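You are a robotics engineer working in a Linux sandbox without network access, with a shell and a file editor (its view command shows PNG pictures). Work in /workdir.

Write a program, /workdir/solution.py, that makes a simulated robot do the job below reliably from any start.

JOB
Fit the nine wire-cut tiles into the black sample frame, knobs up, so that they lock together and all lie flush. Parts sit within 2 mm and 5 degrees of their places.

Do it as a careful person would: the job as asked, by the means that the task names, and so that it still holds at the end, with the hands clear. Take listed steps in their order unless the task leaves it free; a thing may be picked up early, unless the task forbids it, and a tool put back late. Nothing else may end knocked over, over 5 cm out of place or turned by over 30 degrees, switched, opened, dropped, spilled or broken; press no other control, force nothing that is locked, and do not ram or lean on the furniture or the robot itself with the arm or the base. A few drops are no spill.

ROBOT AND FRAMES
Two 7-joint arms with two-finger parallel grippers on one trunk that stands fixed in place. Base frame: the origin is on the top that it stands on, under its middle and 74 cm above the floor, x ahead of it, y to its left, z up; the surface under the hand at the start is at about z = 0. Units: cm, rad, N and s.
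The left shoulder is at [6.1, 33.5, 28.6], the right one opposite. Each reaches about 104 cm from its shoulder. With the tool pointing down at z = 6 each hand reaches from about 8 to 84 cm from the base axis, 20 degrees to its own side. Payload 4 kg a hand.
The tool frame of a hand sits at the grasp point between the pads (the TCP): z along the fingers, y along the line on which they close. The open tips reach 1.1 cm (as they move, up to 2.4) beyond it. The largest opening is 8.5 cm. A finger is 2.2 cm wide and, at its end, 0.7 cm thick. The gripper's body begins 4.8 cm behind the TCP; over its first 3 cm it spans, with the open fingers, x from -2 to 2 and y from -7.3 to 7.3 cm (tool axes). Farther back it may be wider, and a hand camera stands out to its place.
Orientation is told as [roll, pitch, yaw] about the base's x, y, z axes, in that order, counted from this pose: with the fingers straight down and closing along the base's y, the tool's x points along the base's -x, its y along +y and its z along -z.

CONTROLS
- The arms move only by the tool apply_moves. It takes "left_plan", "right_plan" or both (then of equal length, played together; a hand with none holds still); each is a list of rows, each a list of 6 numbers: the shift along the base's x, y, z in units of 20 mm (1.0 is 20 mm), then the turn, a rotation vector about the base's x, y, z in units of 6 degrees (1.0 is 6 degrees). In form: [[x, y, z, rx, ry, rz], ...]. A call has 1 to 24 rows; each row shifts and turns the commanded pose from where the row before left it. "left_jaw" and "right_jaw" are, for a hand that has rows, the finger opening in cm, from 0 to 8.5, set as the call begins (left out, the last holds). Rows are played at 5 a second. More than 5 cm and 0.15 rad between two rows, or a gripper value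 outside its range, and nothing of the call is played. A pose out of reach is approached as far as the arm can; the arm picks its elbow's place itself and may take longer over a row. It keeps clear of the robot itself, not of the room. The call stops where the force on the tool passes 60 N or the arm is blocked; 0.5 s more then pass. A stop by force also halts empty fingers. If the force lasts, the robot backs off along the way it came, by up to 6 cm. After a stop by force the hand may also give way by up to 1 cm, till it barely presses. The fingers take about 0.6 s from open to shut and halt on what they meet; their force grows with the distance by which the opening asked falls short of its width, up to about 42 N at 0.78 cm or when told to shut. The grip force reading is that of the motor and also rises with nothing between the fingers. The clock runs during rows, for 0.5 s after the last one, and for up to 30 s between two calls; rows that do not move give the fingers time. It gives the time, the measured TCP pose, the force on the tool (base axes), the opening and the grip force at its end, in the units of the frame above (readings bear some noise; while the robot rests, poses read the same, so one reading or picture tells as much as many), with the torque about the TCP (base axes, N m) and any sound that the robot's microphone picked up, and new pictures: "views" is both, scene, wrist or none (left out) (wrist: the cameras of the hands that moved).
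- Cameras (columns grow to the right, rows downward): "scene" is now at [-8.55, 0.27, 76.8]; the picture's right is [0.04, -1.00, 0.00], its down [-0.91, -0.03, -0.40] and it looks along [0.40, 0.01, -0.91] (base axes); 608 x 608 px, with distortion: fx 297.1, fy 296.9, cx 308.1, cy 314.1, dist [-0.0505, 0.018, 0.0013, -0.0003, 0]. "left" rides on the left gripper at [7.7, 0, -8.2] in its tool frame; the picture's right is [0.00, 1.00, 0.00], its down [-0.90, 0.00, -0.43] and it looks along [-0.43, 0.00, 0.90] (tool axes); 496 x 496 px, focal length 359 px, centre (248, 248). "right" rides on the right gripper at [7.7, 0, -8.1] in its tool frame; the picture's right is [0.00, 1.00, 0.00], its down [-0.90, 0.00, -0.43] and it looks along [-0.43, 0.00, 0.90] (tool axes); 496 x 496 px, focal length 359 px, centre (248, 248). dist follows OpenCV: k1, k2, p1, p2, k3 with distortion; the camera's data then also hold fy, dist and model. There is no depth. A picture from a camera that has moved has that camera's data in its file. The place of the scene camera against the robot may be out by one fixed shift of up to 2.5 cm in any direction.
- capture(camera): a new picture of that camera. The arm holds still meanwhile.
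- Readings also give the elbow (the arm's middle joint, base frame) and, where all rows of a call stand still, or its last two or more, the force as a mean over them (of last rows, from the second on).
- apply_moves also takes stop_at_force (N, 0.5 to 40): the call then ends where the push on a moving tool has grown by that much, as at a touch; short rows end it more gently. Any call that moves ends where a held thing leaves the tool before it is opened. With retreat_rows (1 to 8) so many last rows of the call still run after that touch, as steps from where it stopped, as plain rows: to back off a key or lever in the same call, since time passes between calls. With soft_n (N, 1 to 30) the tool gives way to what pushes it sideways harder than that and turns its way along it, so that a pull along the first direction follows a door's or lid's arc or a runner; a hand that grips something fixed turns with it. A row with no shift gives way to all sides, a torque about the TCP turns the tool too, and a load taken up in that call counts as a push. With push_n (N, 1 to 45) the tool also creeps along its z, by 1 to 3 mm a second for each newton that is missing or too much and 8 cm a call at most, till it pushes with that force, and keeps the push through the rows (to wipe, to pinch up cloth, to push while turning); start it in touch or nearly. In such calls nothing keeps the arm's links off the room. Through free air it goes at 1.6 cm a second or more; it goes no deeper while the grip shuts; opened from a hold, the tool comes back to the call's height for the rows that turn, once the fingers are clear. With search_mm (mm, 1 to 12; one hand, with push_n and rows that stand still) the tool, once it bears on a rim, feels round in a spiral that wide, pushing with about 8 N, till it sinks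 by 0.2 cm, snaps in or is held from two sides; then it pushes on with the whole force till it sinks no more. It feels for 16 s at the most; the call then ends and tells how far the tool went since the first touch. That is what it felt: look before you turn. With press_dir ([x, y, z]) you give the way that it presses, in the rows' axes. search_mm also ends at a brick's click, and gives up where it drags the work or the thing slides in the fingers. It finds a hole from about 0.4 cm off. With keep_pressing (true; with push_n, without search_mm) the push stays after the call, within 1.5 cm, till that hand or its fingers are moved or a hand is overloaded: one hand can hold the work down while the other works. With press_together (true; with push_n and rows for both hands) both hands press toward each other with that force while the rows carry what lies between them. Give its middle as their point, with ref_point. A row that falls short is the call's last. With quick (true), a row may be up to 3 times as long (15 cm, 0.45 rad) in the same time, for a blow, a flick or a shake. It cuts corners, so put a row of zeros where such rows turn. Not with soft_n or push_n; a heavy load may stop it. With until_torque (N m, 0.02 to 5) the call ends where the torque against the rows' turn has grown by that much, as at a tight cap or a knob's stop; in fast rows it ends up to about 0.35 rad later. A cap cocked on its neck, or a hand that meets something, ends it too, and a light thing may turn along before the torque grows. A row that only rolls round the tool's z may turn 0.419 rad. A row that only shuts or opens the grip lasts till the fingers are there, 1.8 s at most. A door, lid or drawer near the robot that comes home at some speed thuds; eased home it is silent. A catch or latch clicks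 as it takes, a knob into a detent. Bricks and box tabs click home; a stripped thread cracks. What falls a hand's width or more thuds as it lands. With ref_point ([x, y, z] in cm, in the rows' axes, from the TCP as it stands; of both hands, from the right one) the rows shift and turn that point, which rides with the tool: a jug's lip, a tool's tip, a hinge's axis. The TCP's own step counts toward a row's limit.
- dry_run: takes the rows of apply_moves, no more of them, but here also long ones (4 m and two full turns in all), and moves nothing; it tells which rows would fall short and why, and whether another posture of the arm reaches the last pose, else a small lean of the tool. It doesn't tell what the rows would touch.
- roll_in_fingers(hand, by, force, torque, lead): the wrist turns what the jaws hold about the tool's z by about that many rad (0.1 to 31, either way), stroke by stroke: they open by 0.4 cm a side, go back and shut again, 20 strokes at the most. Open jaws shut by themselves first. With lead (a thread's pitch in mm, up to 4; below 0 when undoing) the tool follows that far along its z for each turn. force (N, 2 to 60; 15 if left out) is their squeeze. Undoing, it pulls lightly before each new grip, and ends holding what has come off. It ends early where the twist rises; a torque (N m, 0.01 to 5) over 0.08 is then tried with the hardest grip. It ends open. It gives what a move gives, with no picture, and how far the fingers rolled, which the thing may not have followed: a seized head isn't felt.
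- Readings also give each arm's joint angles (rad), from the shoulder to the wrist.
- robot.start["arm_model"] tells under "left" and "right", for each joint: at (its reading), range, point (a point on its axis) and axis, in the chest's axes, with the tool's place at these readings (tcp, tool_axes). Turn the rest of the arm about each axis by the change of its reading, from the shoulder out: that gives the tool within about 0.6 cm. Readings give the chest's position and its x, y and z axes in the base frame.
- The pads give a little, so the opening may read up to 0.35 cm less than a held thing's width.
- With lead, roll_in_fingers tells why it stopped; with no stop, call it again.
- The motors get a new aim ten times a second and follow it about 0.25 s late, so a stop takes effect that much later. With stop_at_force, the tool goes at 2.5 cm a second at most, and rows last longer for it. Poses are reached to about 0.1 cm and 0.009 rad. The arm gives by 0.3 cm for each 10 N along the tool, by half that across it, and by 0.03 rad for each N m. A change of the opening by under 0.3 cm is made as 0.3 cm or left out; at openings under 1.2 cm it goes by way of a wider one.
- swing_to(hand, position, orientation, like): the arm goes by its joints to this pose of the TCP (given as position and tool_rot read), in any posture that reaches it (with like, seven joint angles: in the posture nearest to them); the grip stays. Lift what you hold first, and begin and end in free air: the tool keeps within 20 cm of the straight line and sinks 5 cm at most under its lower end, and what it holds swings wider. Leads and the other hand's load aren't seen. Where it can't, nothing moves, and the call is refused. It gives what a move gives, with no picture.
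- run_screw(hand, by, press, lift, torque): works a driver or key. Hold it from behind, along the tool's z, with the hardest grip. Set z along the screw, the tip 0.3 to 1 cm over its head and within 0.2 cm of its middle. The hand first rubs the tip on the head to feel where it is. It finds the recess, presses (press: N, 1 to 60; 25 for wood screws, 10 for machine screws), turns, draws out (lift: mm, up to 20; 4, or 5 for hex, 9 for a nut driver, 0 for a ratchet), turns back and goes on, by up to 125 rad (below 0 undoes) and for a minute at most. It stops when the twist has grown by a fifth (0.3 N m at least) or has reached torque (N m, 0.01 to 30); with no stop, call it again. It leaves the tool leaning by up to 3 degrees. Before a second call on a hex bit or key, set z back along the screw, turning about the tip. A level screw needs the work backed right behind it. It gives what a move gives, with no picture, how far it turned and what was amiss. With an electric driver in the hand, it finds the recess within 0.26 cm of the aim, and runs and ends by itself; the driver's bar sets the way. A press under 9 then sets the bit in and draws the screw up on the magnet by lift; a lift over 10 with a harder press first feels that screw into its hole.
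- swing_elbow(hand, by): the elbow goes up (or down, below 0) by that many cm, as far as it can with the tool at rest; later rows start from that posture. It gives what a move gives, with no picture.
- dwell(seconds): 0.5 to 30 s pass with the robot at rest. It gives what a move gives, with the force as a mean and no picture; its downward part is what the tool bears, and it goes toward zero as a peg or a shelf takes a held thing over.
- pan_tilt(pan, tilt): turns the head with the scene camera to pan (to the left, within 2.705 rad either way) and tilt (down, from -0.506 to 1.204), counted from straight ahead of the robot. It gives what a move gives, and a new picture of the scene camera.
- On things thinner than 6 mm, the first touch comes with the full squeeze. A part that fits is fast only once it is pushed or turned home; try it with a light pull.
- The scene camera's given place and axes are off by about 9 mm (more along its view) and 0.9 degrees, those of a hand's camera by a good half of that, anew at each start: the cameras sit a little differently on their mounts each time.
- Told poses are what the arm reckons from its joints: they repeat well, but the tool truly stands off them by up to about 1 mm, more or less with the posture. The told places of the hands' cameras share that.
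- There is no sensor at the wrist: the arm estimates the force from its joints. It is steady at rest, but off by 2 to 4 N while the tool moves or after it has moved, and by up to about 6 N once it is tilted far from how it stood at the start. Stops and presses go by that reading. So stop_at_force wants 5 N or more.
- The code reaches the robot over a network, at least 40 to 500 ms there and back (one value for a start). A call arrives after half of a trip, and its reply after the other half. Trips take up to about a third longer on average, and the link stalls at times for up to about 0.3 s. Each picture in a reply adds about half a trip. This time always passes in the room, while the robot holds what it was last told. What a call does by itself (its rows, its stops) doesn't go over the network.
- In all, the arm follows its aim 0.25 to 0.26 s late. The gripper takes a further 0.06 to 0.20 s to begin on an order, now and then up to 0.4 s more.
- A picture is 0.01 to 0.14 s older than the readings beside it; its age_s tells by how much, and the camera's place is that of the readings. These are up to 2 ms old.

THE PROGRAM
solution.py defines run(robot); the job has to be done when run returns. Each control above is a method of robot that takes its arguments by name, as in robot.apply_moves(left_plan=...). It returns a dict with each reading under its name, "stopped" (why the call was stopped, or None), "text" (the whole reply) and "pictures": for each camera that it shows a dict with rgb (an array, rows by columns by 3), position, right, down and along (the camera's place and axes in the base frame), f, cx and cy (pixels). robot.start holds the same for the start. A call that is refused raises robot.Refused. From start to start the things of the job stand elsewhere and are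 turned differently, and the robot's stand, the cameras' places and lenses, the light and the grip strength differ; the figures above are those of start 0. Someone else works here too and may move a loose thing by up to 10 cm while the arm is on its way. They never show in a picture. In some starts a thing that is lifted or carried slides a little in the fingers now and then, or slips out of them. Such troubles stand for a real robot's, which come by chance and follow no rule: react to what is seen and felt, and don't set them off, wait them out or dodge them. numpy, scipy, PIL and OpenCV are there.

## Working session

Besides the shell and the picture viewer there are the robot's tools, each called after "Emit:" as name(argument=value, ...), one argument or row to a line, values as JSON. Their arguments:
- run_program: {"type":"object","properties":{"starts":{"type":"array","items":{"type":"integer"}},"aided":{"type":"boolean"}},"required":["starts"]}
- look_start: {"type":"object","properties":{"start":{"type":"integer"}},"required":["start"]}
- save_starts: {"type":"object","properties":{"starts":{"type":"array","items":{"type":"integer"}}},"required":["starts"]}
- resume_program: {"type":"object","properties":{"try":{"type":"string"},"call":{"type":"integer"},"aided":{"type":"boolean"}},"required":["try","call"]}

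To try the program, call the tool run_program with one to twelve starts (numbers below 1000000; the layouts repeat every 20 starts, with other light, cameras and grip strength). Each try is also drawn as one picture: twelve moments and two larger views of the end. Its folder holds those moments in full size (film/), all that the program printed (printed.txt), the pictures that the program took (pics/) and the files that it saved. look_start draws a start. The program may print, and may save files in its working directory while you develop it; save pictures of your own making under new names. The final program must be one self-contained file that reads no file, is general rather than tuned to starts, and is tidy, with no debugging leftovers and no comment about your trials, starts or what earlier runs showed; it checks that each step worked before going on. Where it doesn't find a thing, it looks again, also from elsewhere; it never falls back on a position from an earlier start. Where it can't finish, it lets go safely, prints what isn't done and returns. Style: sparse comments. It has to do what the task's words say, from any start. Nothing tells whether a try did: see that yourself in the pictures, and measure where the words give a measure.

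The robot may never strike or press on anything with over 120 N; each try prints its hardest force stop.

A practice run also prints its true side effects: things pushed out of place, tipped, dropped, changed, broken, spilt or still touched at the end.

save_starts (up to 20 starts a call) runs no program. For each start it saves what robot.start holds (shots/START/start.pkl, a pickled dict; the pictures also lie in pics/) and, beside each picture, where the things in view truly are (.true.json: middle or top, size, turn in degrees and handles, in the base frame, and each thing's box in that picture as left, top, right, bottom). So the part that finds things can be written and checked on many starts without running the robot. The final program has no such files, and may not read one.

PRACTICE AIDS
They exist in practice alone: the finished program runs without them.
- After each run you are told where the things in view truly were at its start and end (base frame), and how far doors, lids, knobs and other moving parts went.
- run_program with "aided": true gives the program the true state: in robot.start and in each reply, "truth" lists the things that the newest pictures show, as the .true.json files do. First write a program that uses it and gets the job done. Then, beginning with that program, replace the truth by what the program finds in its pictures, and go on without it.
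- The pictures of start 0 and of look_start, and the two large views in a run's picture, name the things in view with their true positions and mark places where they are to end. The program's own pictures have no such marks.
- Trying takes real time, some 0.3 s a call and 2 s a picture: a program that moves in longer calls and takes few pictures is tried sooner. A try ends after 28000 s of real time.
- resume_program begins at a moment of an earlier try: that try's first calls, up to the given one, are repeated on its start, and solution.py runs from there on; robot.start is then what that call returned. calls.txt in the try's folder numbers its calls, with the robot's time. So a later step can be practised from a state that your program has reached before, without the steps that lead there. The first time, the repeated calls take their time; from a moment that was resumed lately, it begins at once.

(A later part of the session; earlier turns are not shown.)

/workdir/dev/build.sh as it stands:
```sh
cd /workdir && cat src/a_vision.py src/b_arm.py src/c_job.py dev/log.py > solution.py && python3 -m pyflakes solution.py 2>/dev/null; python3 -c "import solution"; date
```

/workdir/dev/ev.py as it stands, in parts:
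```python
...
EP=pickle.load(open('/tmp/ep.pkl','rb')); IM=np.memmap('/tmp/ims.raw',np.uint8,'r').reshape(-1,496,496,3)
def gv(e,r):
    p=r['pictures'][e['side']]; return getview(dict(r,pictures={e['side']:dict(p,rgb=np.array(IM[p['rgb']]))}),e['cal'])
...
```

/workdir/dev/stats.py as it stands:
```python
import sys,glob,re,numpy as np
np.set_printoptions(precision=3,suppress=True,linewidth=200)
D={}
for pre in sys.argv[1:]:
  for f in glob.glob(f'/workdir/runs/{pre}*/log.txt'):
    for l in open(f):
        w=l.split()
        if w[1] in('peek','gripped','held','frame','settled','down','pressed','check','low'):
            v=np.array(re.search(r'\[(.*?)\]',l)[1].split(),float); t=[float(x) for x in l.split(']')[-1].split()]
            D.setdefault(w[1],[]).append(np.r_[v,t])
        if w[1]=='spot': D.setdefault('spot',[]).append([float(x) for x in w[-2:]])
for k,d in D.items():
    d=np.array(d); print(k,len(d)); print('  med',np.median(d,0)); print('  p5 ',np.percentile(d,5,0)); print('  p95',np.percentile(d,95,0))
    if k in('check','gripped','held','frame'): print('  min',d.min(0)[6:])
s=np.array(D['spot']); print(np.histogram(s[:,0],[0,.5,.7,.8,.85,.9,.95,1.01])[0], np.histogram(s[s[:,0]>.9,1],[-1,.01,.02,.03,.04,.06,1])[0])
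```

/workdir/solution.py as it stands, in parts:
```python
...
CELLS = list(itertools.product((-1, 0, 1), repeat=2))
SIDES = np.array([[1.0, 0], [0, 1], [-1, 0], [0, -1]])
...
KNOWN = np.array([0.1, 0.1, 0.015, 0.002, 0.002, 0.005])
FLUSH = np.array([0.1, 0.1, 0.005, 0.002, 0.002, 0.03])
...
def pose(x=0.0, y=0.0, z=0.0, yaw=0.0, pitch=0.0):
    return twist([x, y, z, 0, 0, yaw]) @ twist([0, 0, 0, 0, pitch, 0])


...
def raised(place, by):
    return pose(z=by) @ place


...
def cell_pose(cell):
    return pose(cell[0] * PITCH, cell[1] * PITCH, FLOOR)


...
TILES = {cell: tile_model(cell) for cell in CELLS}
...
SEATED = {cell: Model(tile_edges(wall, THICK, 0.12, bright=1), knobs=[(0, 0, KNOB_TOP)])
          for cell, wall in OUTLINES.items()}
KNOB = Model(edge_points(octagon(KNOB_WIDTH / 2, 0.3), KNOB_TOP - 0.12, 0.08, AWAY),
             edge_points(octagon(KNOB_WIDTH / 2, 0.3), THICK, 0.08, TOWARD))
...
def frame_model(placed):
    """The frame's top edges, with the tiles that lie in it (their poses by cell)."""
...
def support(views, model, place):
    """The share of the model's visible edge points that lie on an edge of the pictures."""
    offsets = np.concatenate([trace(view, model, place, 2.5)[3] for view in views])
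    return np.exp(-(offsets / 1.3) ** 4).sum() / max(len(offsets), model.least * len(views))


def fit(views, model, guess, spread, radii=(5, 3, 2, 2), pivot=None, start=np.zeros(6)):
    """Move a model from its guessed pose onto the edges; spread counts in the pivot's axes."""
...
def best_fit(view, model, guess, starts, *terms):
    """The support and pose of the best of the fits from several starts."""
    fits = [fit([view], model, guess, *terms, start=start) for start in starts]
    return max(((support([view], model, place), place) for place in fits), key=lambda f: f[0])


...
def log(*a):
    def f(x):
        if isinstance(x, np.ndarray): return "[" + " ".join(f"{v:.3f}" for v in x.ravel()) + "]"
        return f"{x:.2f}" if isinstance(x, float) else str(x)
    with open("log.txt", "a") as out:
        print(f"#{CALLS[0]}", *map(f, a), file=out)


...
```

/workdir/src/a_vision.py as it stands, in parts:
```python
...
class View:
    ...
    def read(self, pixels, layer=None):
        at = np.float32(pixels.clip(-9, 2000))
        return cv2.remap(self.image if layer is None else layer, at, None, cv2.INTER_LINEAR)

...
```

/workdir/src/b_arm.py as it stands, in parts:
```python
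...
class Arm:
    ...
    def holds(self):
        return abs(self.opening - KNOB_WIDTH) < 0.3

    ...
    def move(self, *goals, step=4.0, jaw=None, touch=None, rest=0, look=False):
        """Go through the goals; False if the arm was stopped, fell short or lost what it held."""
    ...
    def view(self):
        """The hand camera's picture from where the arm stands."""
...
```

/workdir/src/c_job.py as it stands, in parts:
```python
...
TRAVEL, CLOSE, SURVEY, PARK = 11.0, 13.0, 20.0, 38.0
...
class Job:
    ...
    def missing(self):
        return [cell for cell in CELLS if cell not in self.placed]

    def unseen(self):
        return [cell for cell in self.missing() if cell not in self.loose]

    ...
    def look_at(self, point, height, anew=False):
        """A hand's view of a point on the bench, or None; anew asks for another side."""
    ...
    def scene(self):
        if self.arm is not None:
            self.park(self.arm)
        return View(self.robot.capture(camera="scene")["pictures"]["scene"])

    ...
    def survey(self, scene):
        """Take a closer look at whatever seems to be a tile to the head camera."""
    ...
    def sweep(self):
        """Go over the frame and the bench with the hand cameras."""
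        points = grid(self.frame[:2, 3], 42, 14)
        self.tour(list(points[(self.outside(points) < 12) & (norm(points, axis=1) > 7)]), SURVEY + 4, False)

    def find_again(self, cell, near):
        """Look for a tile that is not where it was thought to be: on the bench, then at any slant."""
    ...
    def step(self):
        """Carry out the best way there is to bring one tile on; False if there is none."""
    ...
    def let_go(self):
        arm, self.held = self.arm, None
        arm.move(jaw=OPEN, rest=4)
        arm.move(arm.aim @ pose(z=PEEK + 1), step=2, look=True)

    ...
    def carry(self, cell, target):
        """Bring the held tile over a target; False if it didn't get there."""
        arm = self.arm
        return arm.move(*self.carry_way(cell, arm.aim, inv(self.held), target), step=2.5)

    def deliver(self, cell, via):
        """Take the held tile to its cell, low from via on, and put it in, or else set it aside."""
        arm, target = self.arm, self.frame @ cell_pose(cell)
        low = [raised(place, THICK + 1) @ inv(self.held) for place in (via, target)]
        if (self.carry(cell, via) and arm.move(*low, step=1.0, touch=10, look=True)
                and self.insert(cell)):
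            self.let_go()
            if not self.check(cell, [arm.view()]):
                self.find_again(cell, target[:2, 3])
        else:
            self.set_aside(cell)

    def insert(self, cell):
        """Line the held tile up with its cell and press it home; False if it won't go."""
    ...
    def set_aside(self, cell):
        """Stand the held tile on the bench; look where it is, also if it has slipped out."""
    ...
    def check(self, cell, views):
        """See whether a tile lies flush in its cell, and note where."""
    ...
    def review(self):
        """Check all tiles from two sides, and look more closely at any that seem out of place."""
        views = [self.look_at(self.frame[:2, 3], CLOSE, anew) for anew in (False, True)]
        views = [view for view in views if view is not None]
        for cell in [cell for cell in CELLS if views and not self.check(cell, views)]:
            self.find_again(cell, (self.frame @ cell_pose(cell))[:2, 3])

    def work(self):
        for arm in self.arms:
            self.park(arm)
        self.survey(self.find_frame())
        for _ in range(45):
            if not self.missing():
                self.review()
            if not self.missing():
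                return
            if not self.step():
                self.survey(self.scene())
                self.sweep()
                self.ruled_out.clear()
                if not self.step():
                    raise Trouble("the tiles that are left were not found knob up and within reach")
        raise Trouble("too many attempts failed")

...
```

View /tmp/b.png

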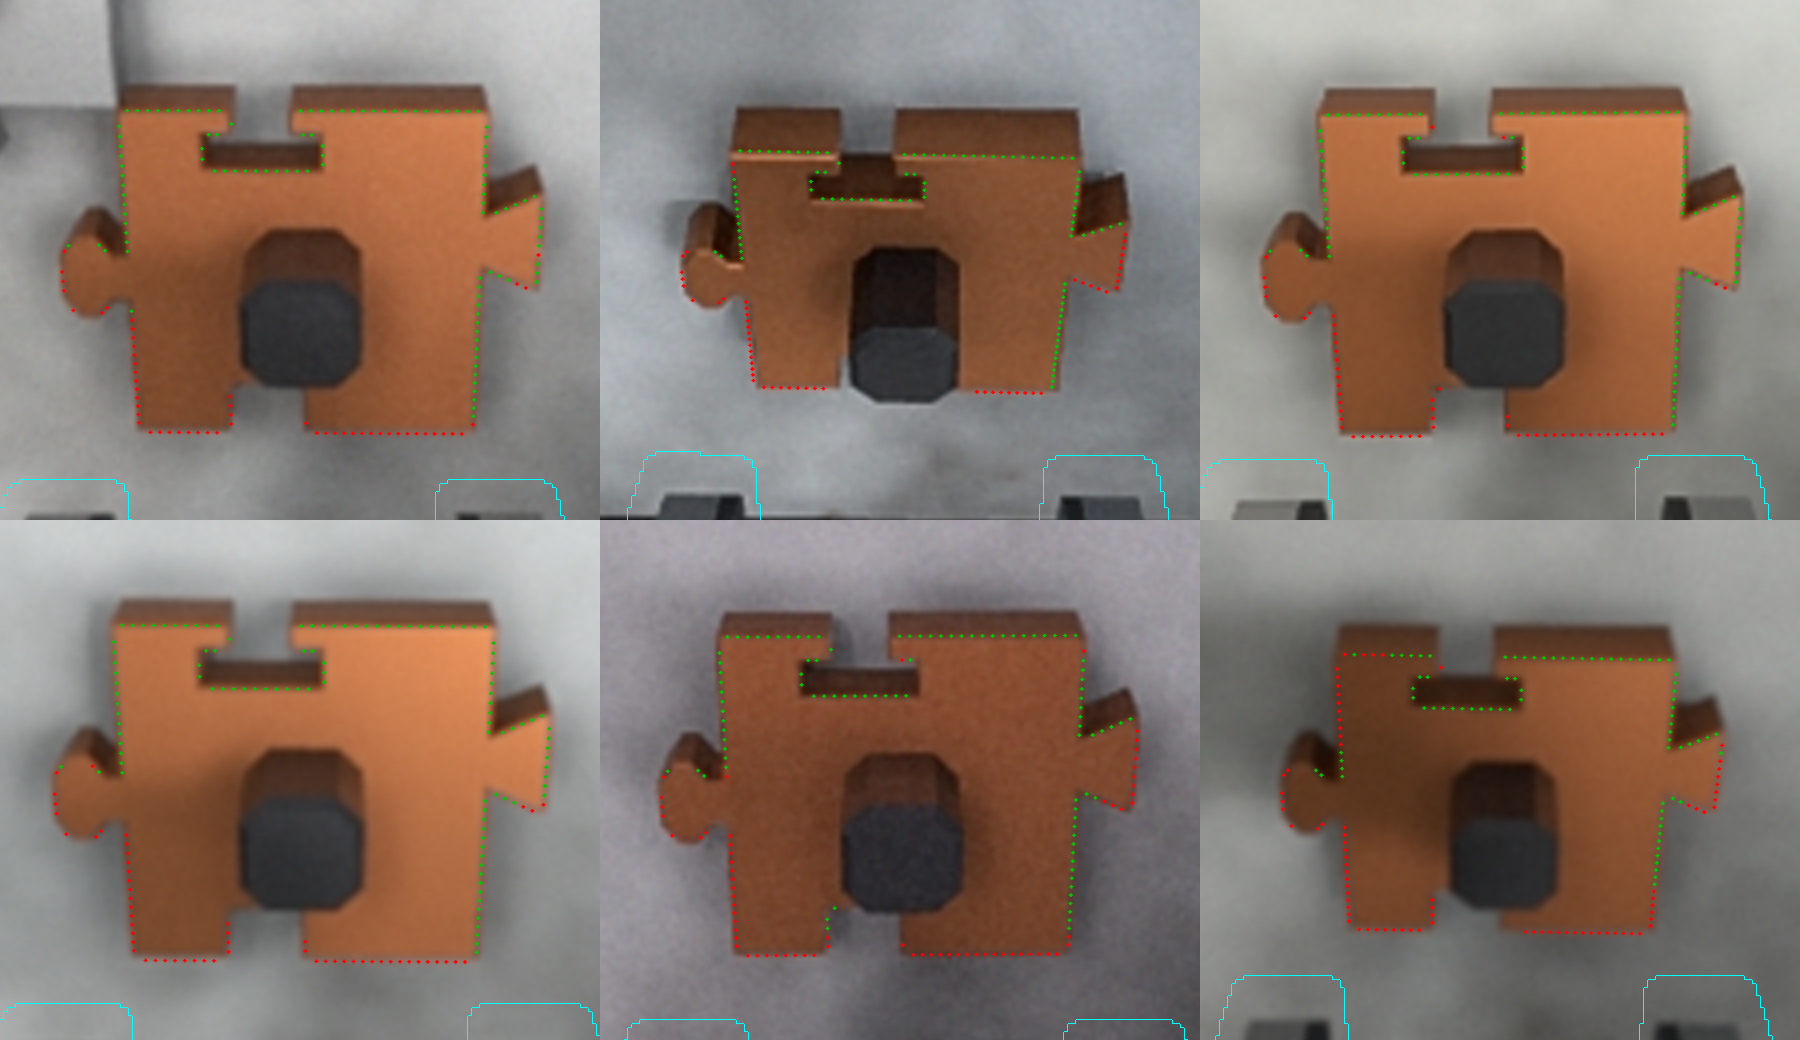

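```bash
cd /workdir/dev; cat > a38.py <<'E'
from ev import *
import solution as S
S.log=lambda *a:0
ST=[(*s,0,0,0,0) for s in ((0,0),*(0.1*SIDES))]
def one(i):
    e=EP[i]; c=e['cell']; Fa=e['cal'][e['side']][1]; vc=gv(e,e['rc']); out=[]
    s,Q=best_fit(vc,frame_model(e['placed']),Fa,ST,KNOWN,(3,2,2))
    for k in CELLS:
        if k!=c and k in e['placed']: continue
        T=fit([vc],SEATED[k],Q@cell_pose(k),FLUSH,(3,2,2))
        out.append([k==c,support([vc],SEATED[k],T),support([vc],TILES[k],T),support([vc],KNOB,T)])
    return out
if __name__=='__main__':
    with Pool(2) as p: D=np.vstack(p.map(one,range(len(EP))))
    A=D[D[:,0]==1,1:]; B=D[D[:,0]==0,1:]
    print(np.sort(A,0)[[0,1,2,3,10,36,180]]); print(np.sort(B,0)[[-1,-2,-3,-10,-100]]); print(B[(B[:,2]>.3)&(B[:,1]>.55)])
E
time OMP_NUM_THREADS=1 python3 a38.py; cat inject.py; sed -n '/def check/,/def work/p' ../src/c_job.py
```

```text
[[0.505 0.516 0.343]
 [0.528 0.763 0.589]
 [0.637 0.809 0.672]
 [0.662 0.824 0.686]
 [0.761 0.865 0.797]
 [0.862 0.909 0.896]
 [0.977 0.955 0.98 ]]
[[0.911 0.91  0.68 ]
 [0.862 0.906 0.522]
 [0.826 0.876 0.517]
 [0.77  0.769 0.458]
 [0.562 0.583 0.319]]
[[0.393 0.644 0.384]
 [0.24  0.75  0.347]
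 [0.597 0.612 0.38 ]
 [0.56  0.876 0.436]
 [0.452 0.557 0.363]
 [0.342 0.597 0.357]
 [0.399 0.692 0.426]
 [0.417 0.846 0.442]
 [0.226 0.593 0.322]
 [0.25  0.618 0.393]
 [0.365 0.557 0.337]
 [0.597 0.583 0.312]
 [0.322 0.608 0.381]
 [0.512 0.645 0.322]
 [0.367 0.726 0.305]
 [0.44  0.607 0.326]
 [0.314 0.662 0.32 ]
 [0.409 0.603 0.35 ]
 [0.338 0.618 0.425]
 [0.383 0.689 0.316]
 [0.342 0.688 0.51 ]
 [0.401 0.657 0.302]
 [0.369 0.663 0.366]
 [0.411 0.562 0.503]
 [0.472 0.661 0.38 ]
 [0.369 0.677 0.319]
 [0.365 0.774 0.344]
 [0.577 0.813 0.503]]
_rng=[None]; _count=Counter(); _deliver=Job.deliver
def _dropping(self, cell, via):
    arm=self.arm; target=self.frame @ cell_pose(cell)
    if _rng[0] is None: _rng[0]=np.random.default_rng(int(abs(self.frame[0,3]*1e4+self.frame[1,3]*1e3)))
    if _count[cell]>=1 or norm((via-target)[:2,3])<1: return _deliver(self,cell,via)
    _count[cell]+=1
    if not self.carry(cell,via): return self.set_aside(cell)
    low=[raised(place, THICK + 1) @ inv(self.held) for place in (via, target)]
    rows=arm.rows(low,0.5,0.14)
    at=arm.aim[:3,3]+2*np.cumsum(np.array(rows)[:,:3],0)
    r=np.abs(apply(inv(self.frame),at)[:,:2]).max(1)
    k=int(np.argmax(r<_rng[0].uniform(r[-1]+0.3,8.2)))
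    k=max(3,min(k-1,len(rows)-2))
    for i in range(0,k,24): self.robot.apply_moves(**{arm.side+"_plan":rows[:k][i:i+24]})
    arm.note(self.robot.apply_moves(**{arm.side+"_plan":rows[k:k+2],arm.side+"_jaw":2.2}))
    arm.aim=arm.pose
    log("INJECT",cell,apply(inv(self.frame),arm.pose[:3,3]))
    arm.move(raised(arm.aim,2)); arm.move(jaw=0,rest=3); arm.move(raised(arm.aim,-1))
    self.set_aside(cell)
Job.deliver=_dropping
    def check(self, cell, views):
        """See whether a tile lies flush in its cell, and note where."""
        self.placed.pop(cell, None)
        places = []
        for view in views:
            frame = self.frame_in(view)
            place = fit([view], SEATED[cell], frame @ cell_pose(cell), FLUSH, (3, 2, 2))
            log("check", cell, untwist(inv(frame @ cell_pose(cell)) @ place),
                support([view], SEATED[cell], place), support([view], KNOB, place))
            if support([view], SEATED[cell], place) < 0.65 or support([view], KNOB, place) < 0.3:
                return False
            places.append(inv(frame) @ place)
        # A tile that stands proud seems to shift from one view to the next.
        shifts = np.array([(place - cell_pose(cell))[:2, 3] for place in places])
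        if norm(shifts.mean(0)) < 0.2 and norm(shifts[0] - shifts[-1]) < 0.15:
            self.placed[cell] = places[0]
        return cell in self.placed

    def review(self):
        """Check all tiles from two sides, and look more closely at any that seem out of place."""
        views = [self.look_at(self.frame[:2, 3], CLOSE, anew) for anew in (False, True)]
        views = [view for view in views if view is not None]
        for cell in [cell for cell in CELLS if views and not self.check(cell, views)]:
            self.find_again(cell, (self.frame @ cell_pose(cell))[:2, 3])

    def work(self):
real	0m13.462s
user	0m25.187s
sys	0m0.813s
```

```bash
cd /workdir/dev; cat >> a38.py <<'E'
    print(np.sort(A[:,0]*A[:,2])[:8],np.sort(B[:,0]*B[:,2])[-8:])
E
OMP_NUM_THREADS=1 python3 a38.py | tail -1; cd ..; cat runs/01[3-8]*/log.txt | grep " check " | awk '{p=$NF*$(NF-1); if(p<0.6) print $0, p}' | cut -c1-120 | sort -k14 -n | awk '{print $(NF-2),$(NF-1),$NF}' | sort -k3 -n | tail -25 | tr '\n' ';'
```

```text
[0.173 0.519 0.52  0.569 0.614 0.618 0.624 0.627] [0.207 0.227 0.229 0.239 0.244 0.29  0.291 0.302]
0.31 0.37 0.1147;0.58 0.20 0.116;0.51 0.23 0.1173;0.27 0.48 0.1296;0.42 0.32 0.1344;0.40 0.35 0.14;0.53 0.27 0.1431;0.36 0.41 0.1476;0.36 0.43 0.1548;0.42 0.38 0.1596;0.52 0.32 0.1664;0.51 0.40 0.204;0.46 0.72 0.3312;0.41 0.81 0.3321;0.74 0.49 0.3626;0.79 0.55 0.4345;0.54 0.88 0.4752;0.73 0.69 0.5037;0.82 0.63 0.5166;0.88 0.59 0.5192;0.89 0.61 0.5429;0.88 0.62 0.5456;0.85 0.67 0.5695;0.87 0.68 0.5916;0.84 0.71 0.5964;
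```

```bash
cd /workdir; python3 - <<'E'
p='src/c_job.py'; s=open(p).read()
def rep(a,b):
    global s
    assert s.count(a)==1,(s.count(a),a); s=s.replace(a,b)
rep('''            if support([view], SEATED[cell], place) < 0.65 or support([view], KNOB, place) < 0.3:
''','''            if support([view], SEATED[cell], place) * support([view], KNOB, place) < 0.4:
''')
rep('''        """Check all tiles from two sides, and look more closely at any that seem out of place."""
        views = [self.look_at(self.frame[:2, 3], CLOSE, anew) for anew in (False, True)]
        views = [view for view in views if view is not None]
        for cell in [cell for cell in CELLS if views and not self.check(cell, views)]:
            self.find_again(cell, (self.frame @ cell_pose(cell))[:2, 3])
''','''        """Check the cells from two sides, and look more closely where a tile has left its place."""
        views = [self.look_at(self.frame[:2, 3], CLOSE, anew) for anew in (False, True)]
        views = [view for view in views if view is not None]
        before = list(self.placed)
        for cell in before + self.unseen() if views else []:
            self.check(cell, views)
        for cell in before:
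            if cell in self.unseen():
                self.find_again(cell, (self.frame @ cell_pose(cell))[:2, 3])
''')
rep('''        if (self.carry(cell, via) and arm.move(*low, step=1.0, touch=10, look=True)
                and self.insert(cell)):
            self.let_go()
            if not self.check(cell, [arm.view()]):
                self.find_again(cell, target[:2, 3])
        else:
            self.set_aside(cell)
''','''        arrived = self.carry(cell, via) and arm.move(*low, step=1.0, touch=10, look=True)
        if arrived and self.insert(cell):
            self.let_go()
            if not self.check(cell, [arm.view()]):
                self.find_again(cell, target[:2, 3])
        else:
            jammed = arrived and arm.holds()
            self.set_aside(cell)
            if jammed:
                self.review()
''')
rep('''            if not self.step():
                self.survey(self.scene())
                self.sweep()
                self.ruled_out.clear()
                if not self.step():
''','''            if not self.step():
                self.review()
                self.survey(self.scene())
                self.sweep()
                self.ruled_out.clear()
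                if self.missing() and not self.step():
''')
open(p,'w').write(s)
E
sed -n '/def find_again/,/# Choosing/p;/def work/,$p' src/c_job.py
```

```text
    def find_again(self, cell, near):
        """Look for a tile that is not where it was thought to be: on the bench, then at any slant."""
        self.loose.pop(cell, None)
        self.placed.pop(cell, None)
        self.inspect(near)
        for point in (near, *(near + 8 * SIDES)):
            if cell not in self.unseen():
                return
            views = [self.look_at(point, CLOSE, anew=True) for _ in range(2)]
            if None not in views and not (self.on_frame(point) and self.check(cell, views)):
                place = locate(views, cell, point, self.others(cell))
                if place is not None:
                    self.record(cell, place)

    # Choosing what to do
    def work(self):
        for arm in self.arms:
            self.park(arm)
        self.survey(self.find_frame())
        for _ in range(45):
            if not self.missing():
                self.review()
            if not self.missing():
                return
            if not self.step():
                self.review()
                self.survey(self.scene())
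                self.sweep()
                self.ruled_out.clear()
                if self.missing() and not self.step():
                    raise Trouble("the tiles that are left were not found knob up and within reach")
        raise Trouble("too many attempts failed")

    def withdraw(self):
        if self.held is not None:
            self.put_down()
        if self.arm is not None:
            self.arm.rise(SURVEY)


def run(robot):
    job = Job(robot)
    try:
        job.work()
        print("All nine tiles lie flush in the frame.")
    except (Trouble, robot.Refused) as trouble:
        print(f"Not done ({trouble}); cells without their tile: {job.missing()}")
    finally:
        job.withdraw()
```

```bash
cd /workdir; python3 - <<'E'
p='src/c_job.py'; s=open(p).read()
def rep(a,b):
    global s
    assert s.count(a)==1,(s.count(a),a); s=s.replace(a,b)
rep('''        before = list(self.placed)
        for cell in before + self.unseen() if views else []:
            self.check(cell, views)
''','''        before = list(self.placed)
        for cell in CELLS:
            if views and cell not in self.loose:
                self.check(cell, views)
''')
open(p,'w').write(s)
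E
cat > dev/inject_shift.py <<'E'

_done=[False]; _insert=Job.insert; _check=Job.check; _fake=[None]
def _ins(self, cell):
    ok=_insert(self,cell)
    if ok and cell==(0,0) and not _done[0]:
        _done[0]=True; arm=self.arm
        a=np.random.default_rng(int(abs(self.frame[0,3]*1e4))).uniform(0,6.28)
        arm.move(raised(arm.aim,0.55)); arm.move(pose(0.5*math.cos(a),0.5*math.sin(a))@arm.aim,step=0.2,touch=6)
        _fake[0]=cell; log("INJECT shift",a)
    return ok
def _chk(self, cell, views):
    if _fake[0]==cell:
        _fake[0]=None; self.placed[cell]=cell_pose(cell); return True
    return _check(self,cell,views)
Job.insert=_ins; Job.check=_chk
E
sh dev/build.sh; cat dev/inject_shift.py >> solution.py
```

```text
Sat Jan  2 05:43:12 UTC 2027
```

Emit:
run_program(
  starts=[100,112,113],
)

```text
start 100: the program ran to its end; ended at 578 s after 338 calls; force stops 0; side effects: none; picture: runs/019_start100/film.png
truly, at the start (base frame, cm): steel tile middle [51.8, -10.7, 1.4], turned -156.0 degrees; brass tile middle [37.4, 32.7, 1.4], turned 33.0 degrees; steel tile middle [28.7, -19.3, 1.4], turned -179.0 degrees; brass tile middle [46.4, 26.6, 1.4], turned -19.0 degrees; copper tile middle [19.1, -9.2, 1.4], turned -87.0 degrees; brass tile middle [57.0, 15.2, 1.4], turned -95.0 degrees; steel tile middle [49.6, -20.3, 1.4], turned -128.0 degrees; brass tile middle [57.2, -1.6, 1.4], turned -155.0 degrees; steel tile middle [26.1, 24.6, 1.4], turned -125.0 degrees
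truly, at the end (base frame, cm): steel tile middle [29.7, 2.0, 2.2], turned -90.0 degrees; brass tile middle [34.2, 2.4, 2.2], turned -90.0 degrees; steel tile middle [38.6, 2.8, 2.2], turned -90.0 degrees; brass tile middle [30.4, -2.0, 2.2], turned -90.0 degrees; copper tile middle [34.5, -2.0, 2.2], turned -90.0 degrees; brass tile middle [38.5, -1.6, 2.2], turned -90.0 degrees; steel tile middle [30.5, -6.1, 2.2], turned -90.0 degrees; brass tile middle [34.8, -6.8, 2.2], turned -90.0 degrees; steel tile middle [39.3, -6.0, 2.2], turned -90.0 degrees
All nine tiles lie flush in the frame.

start 112: the program ran to its end; ended at 606 s after 302 calls; force stops 0; side effects: none; picture: runs/019_start112/film.png
truly, at the start (base frame, cm): steel tile middle [45.4, 0.4, 1.4], turned 131.0 degrees; brass tile middle [40.8, 22.8, 1.4], turned 30.0 degrees; steel tile middle [51.2, -20.3, 1.4], turned 14.0 degrees; brass tile middle [44.8, 10.0, 1.4], turned -78.0 degrees; copper tile middle [9.7, 13.5, 1.4], turned -76.0 degrees; brass tile middle [16.8, 25.3, 1.4], turned -145.0 degrees; steel tile middle [27.5, -17.6, 1.4], turned -102.0 degrees; brass tile middle [44.1, 35.6, 1.4], turned -172.0 degrees; steel tile middle [30.4, 24.9, 1.4], turned -62.0 degrees
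truly, at the end (base frame, cm): steel tile middle [24.7, 12.1, 2.2], turned -90.0 degrees; brass tile middle [29.1, 12.4, 2.2], turned -90.0 degrees; steel tile middle [33.6, 12.7, 2.2], turned -90.0 degrees; brass tile middle [25.4, 7.9, 2.2], turned -90.0 degrees; copper tile middle [29.5, 8.0, 2.2], turned -90.0 degrees; brass tile middle [33.6, 8.3, 2.2], turned -90.0 degrees; steel tile middle [25.5, 3.9, 2.2], turned -90.0 degrees; brass tile middle [29.9, 3.2, 2.2], turned -90.0 degrees; steel tile middle [34.3, 4.0, 2.2], turned -90.0 degrees
All nine tiles lie flush in the frame.

start 113: the program ran to its end; ended at 625 s after 333 calls; force stops 0; side effects: none; picture: runs/019_start113/film.png
truly, at the start (base frame, cm): steel tile middle [49.6, 5.6, 1.4], turned -103.0 degrees; brass tile middle [37.7, 26.5, 1.4], turned 95.0 degrees; steel tile middle [29.8, -21.4, 1.4], turned -176.0 degrees; brass tile middle [18.7, 19.9, 1.4], turned 8.0 degrees; copper tile middle [49.0, -7.4, 1.4], turned -176.0 degrees; brass tile middle [27.7, 14.2, 1.4], turned -165.0 degrees; steel tile middle [30.3, -33.9, 1.4], turned 70.0 degrees; brass tile middle [12.8, 1.9, 1.4], turned 161.0 degrees; steel tile middle [45.2, -18.3, 1.4], turned -45.0 degrees; leaflet middle [85.1, -40.0, 13.3], turned 90.0 degrees
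truly, at the end (base frame, cm): steel tile middle [24.7, 2.0, 2.2], turned -90.0 degrees; brass tile middle [29.1, 2.4, 2.2], turned -90.0 degrees; steel tile middle [33.6, 2.7, 2.2], turned -90.0 degrees; brass tile middle [25.5, -2.1, 2.2], turned -90.0 degrees; copper tile middle [29.5, -2.0, 2.2], turned -90.0 degrees; brass tile middle [33.6, -1.7, 2.2], turned -90.0 degrees; steel tile middle [25.5, -6.1, 2.2], turned -90.0 degrees; brass tile middle [29.9, -6.8, 2.2], turned -90.0 degrees; steel tile middle [34.3, -6.0, 2.2], turned -90.0 degrees
All nine tiles lie flush in the frame.
```

```bash
cd /workdir; for r in runs/019*; do echo == $r; grep -E "INJECT|plan|pressed|locate|aside|misfit|failed|left the" $r/log.txt | cut -c1-110 | head -32; done; python3 dev/stats.py 019 | sed -n '/^frame/,/^down/p'
```

```text
== runs/019_start100
#17 misfit 0.31
#25 misfit 0.30
#40 misfit 1.27
#49 misfit 1.07
#72 plan (0, 0) left 2 0 True -0.26 -0.67 gate [0.000 -13.000] 0.00 
#85 pressed [0.026 -0.043 -0.087 0.001 0.002 -0.002] [-1.8, 2.3, 11.3]
#87 INJECT shift 5.60
#90 plan (0, -1) left 1 0 True -1.72 -2.16 gate [0.000 -13.000] 0.52 
#107 pressed [-0.029 -0.106 0.874 0.005 -0.012 0.002] [-2.8, 1.1, 11.6]
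#112 pressed [-0.001 -0.126 0.853 0.001 -0.011 0.002] [-1.8, 1.0, 12.0]
#117 pressed [-0.129 -0.095 0.910 0.005 -0.005 0.007] [-2.1, 0.7, 10.2]
#121 pressed [-0.186 -0.043 0.898 -0.004 -0.011 0.000] [-2.1, 2.0, 11.5]
#129 pressed [-0.165 -0.044 0.918 0.005 -0.006 0.006] [-1.6, 2.1, 11.0]
#134 pressed [0.147 -0.066 -0.031 -0.002 -0.000 -0.002] [1.4, 2.6, 10.7]
#137 plan (-1, -1) left 2 0 True -1.96 -0.65 gate [-13.000 -4.410] 0.00 
#149 pressed [-0.020 -0.053 -0.213 -0.003 0.005 -0.005] [-1.4, 3.6, 13.6]
#152 plan (1, 0) left 2 0 True -2.12 -0.61 gate [4.410 13.000] 0.00 
#166 pressed [-0.129 -0.047 0.990 -0.005 0.007 -0.007] [-2.6, 0.1, 11.6]
#171 pressed [-0.121 -0.048 1.077 -0.002 0.003 -0.001] [-2.0, 2.4, 11.5]
#175 pressed [-0.083 -0.081 1.046 -0.002 0.002 -0.000] [-2.1, 3.2, 12.0]
#180 pressed [-0.154 -0.036 1.029 -0.002 -0.006 -0.001] [-0.5, 1.8, 11.2]
#184 pressed [-0.113 -0.057 1.048 -0.000 -0.003 -0.001] [-1.0, 1.3, 11.4]
#192 pressed [-0.148 -0.018 1.042 0.004 0.008 -0.000] [-2.0, 2.5, 12.5]
#193 aside (1, 0) 1.39 [34.320 -6.150 6.080]
#219 locate (0, 0) 0.91 [35.096 -2.384 0.731 0.052]
#220 plan (0, 0) left 2 0 True -0.73 -0.67 gate [0.000 0.000] 0.00 NOGATE
#230 pressed [-0.033 -0.024 -0.003 -0.004 -0.005 -0.002] [-1.8, 2.8, 11.6]
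#233 plan (0, 1) left 2 0 True -1.31 -0.74 gate [0.000 13.000] 0.00 
#244 pressed [-0.022 -0.044 -0.099 -0.005 -0.003 -0.006] [-2.9, 4.1, 11.4]
#247 plan (-1, 1) left 2 0 True -1.95 -0.81 gate [-4.410 13.000] 0.00 
#259 pressed [-0.007 -0.019 -0.093 0.002 0.001 0.004] [-2.9, 3.7, 10.8]
#262 plan (-1, 0) left 1 0 True -0.97 -2.30 gate [-13.000 0.000] 1.13 
== runs/019_start112
#17 misfit 1.20
#25 misfit 0.99
#38 misfit 1.77
#46 misfit 1.39
#70 plan (-1, -1) right 0 0 True -1.54 0.39 gate [-13.000 -4.410] 0.50 
#87 pressed [0.020 0.049 -0.084 0.001 0.004 0.001] [-1.2, -4.1, 11.4]
#90 plan (0, -1) right 0 0 True 0.95 0.43 gate [0.000 13.000] 0.00 
#96    ! apply_moves stopped in row 15 (right hand): the held thing left the tool
#96 aside (0, -1) 0.00 [30.350 7.890 6.700]
#109 locate (0, -1) 0.84 [31.938 8.039 0.712 0.009]
#110 plan (0, -1) right 3 0 True -1.02 -1.14 gate [0.000 -4.410] 0.00 NOGATE
#125 pressed [-0.053 -0.047 -0.024 -0.001 0.004 0.003] [-1.1, -4.2, 10.7]
#128 plan (0, 0) right 3 0 True -1.23 -1.06 gate [13.000 0.000] 0.00 
#142 pressed [-0.050 -0.048 -0.048 -0.002 0.004 0.003] [-0.1, -4.0, 11.6]
#144 INJECT shift 3.72
#147 plan (1, -1) right 0 0 True 0.74 0.47 gate [13.000 -4.410] 0.00 
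#158 pressed [0.010 0.022 -0.033 0.001 -0.006 -0.002] [-2.0, -3.5, 11.2]
#161 plan (1, 1) right 0 0 True 0.90 0.64 gate [4.410 13.000] 0.00 
#167    ! apply_moves stopped in row 5 (right hand): the held thing left the tool
#167 aside (1, 1) 0.00 [32.830 22.800 8.160]
#179 plan (-1, 0) left 2 0 True 0.83 -0.83 gate [-4.410 13.000] 0.00 
#194 pressed [-0.017 -0.057 0.009 -0.000 0.004 -0.004] [-1.4, -0.1, 11.3]
#197 plan (1, 0) left 3 0 True -1.49 0.92 gate [13.000 0.000] 0.00 
#214 pressed [-0.004 0.017 -0.123 -0.003 0.006 -0.003] [-1.7, 2.6, 12.4]
#217 plan (1, 1) left 2 0 True -0.76 -0.74 gate [4.410 13.000] 0.00 
#225    ! apply_moves stopped in row 8 (left hand): the held thing left the tool
#225 aside (1, 1) 0.00 [42.930 8.360 8.250]
#231 plan (1, 1) left 3 0 True 0.75 0.83 gate [4.410 13.000] 0.00 
#239    ! apply_moves stopped in row 5 (left hand): the held thing left the tool
#239 aside (1, 1) 0.00 [43.010 9.610 8.020]
#245 plan (-1, 1) left 2 0 True 1.10 -0.91 gate [-13.000 4.410] 0.00 
#258 pressed [-0.020 0.036 -0.031 0.002 -0.001 -0.003] [-2.6, 0.2, 12.8]
== runs/019_start113
#16 misfit 1.12
#24 misfit 0.90
#37 misfit 0.83
#45 misfit 0.68
#68 plan (0, 0) left 3 0 True -0.74 0.98 gate [0.000 13.000] 0.00 
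#80 pressed [0.002 -0.004 -0.093 -0.000 0.005 0.001] [-1.2, 2.6, 10.8]
#82 INJECT shift 2.67
#85 plan (0, 1) left 3 0 True -0.55 0.90 gate [-13.000 4.410] 0.00 
#103 pressed [-0.062 0.006 0.840 -0.001 -0.010 -0.000] [-0.4, 2.2, 10.7]
#110 pressed [-0.071 0.067 0.862 -0.002 -0.010 0.003] [-1.1, 2.4, 11.5]
#114 pressed [-0.078 0.060 0.875 -0.001 -0.005 -0.002] [-0.5, 3.6, 11.1]
#118 pressed [-0.070 0.098 0.927 -0.001 -0.003 -0.003] [-1.2, 0.9, 11.7]
#125 pressed [0.003 0.043 0.888 0.007 -0.013 0.005] [-2.1, 1.6, 10.9]
#130 pressed [-0.072 0.090 0.937 -0.003 -0.006 0.001] [-1.3, 2.9, 12.6]
#131 aside (0, 1) 1.40 [33.740 -2.050 6.220]
#158 locate (0, 0) 0.89 [29.168 -1.833 0.750 0.004]
#159 plan (0, 0) left 2 0 True -0.58 -0.59 gate [0.000 0.000] 0.00 NOGATE
#170 pressed [-0.084 -0.052 -0.070 -0.012 0.005 0.004] [-3.7, 3.6, 12.6]
#173 plan (-1, 1) left 3 0 True -0.34 0.84 gate [-4.410 13.000] 0.00 
#184 pressed [-0.013 0.043 -0.083 0.002 0.004 -0.002] [-2.1, 2.5, 12.4]
#187 plan (-1, -1) left 2 0 True -1.23 -0.55 gate [13.000 -4.410] 0.00 
#201 pressed [-0.055 -0.026 -0.092 -0.003 -0.001 -0.003] [-1.3, 2.7, 12.5]
#204 plan (1, 1) left 3 0 True 1.72 0.96 gate [13.000 4.410] 0.00 
#219 pressed [0.029 0.002 -0.133 0.001 0.003 -0.005] [-5.3, 4.6, 12.2]
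#222 plan (-1, 0) left 0 0 True -1.26 2.49 gate [-4.410 0.000] 1.18 NOGATE
#239 pressed [0.015 -0.052 -0.022 -0.003 -0.002 -0.003] [-2.6, 1.2, 11.9]
#242 plan (0, 1) left 1 0 True 1.28 -2.24 gate [0.000 13.000] 0.94 
#267 pressed [0.084 -0.091 -0.102 -0.002 -0.001 -0.004] [-0.6, 1.1, 10.6]
#270 plan (1, 0) left 3 0 True -0.54 1.04 gate [13.000 0.000] 0.00 
#284 pressed [0.002 0.019 -0.075 0.002 0.000 -0.000] [-1.9, 2.0, 12.0]
#287 plan (1, -1) left 2 0 True 2.45 -0.45 gate [13.000 -4.410] 0.00 
#307 pressed [-0.004 -0.030 -0.098 -0.003 0.006 -0.003] [-2.0, 2.8, 11.5]
frame 141
  med [ 0.007 -0.022 -0.014  0.001  0.     0.001  0.91 ]
  p5  [-0.034 -0.066 -0.066 -0.002 -0.003  0.     0.77 ]
  p95 [0.045 0.041 0.019 0.005 0.002 0.002 0.98 ]
  min [0.68]
settled 52
  med [-0.001 -0.009  1.448  0.     0.001  0.   ]
  p5  [-0.126 -0.035  1.354 -0.004 -0.004 -0.004]
  p95 [0.28  0.038 1.513 0.004 0.005 0.004]
down 52
```

```bash
cd /workdir; sh dev/build.sh; tail -3 solution.py
```

```text
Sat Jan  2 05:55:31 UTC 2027
_run = run
def run(robot):
    _run(Counted(robot))
```

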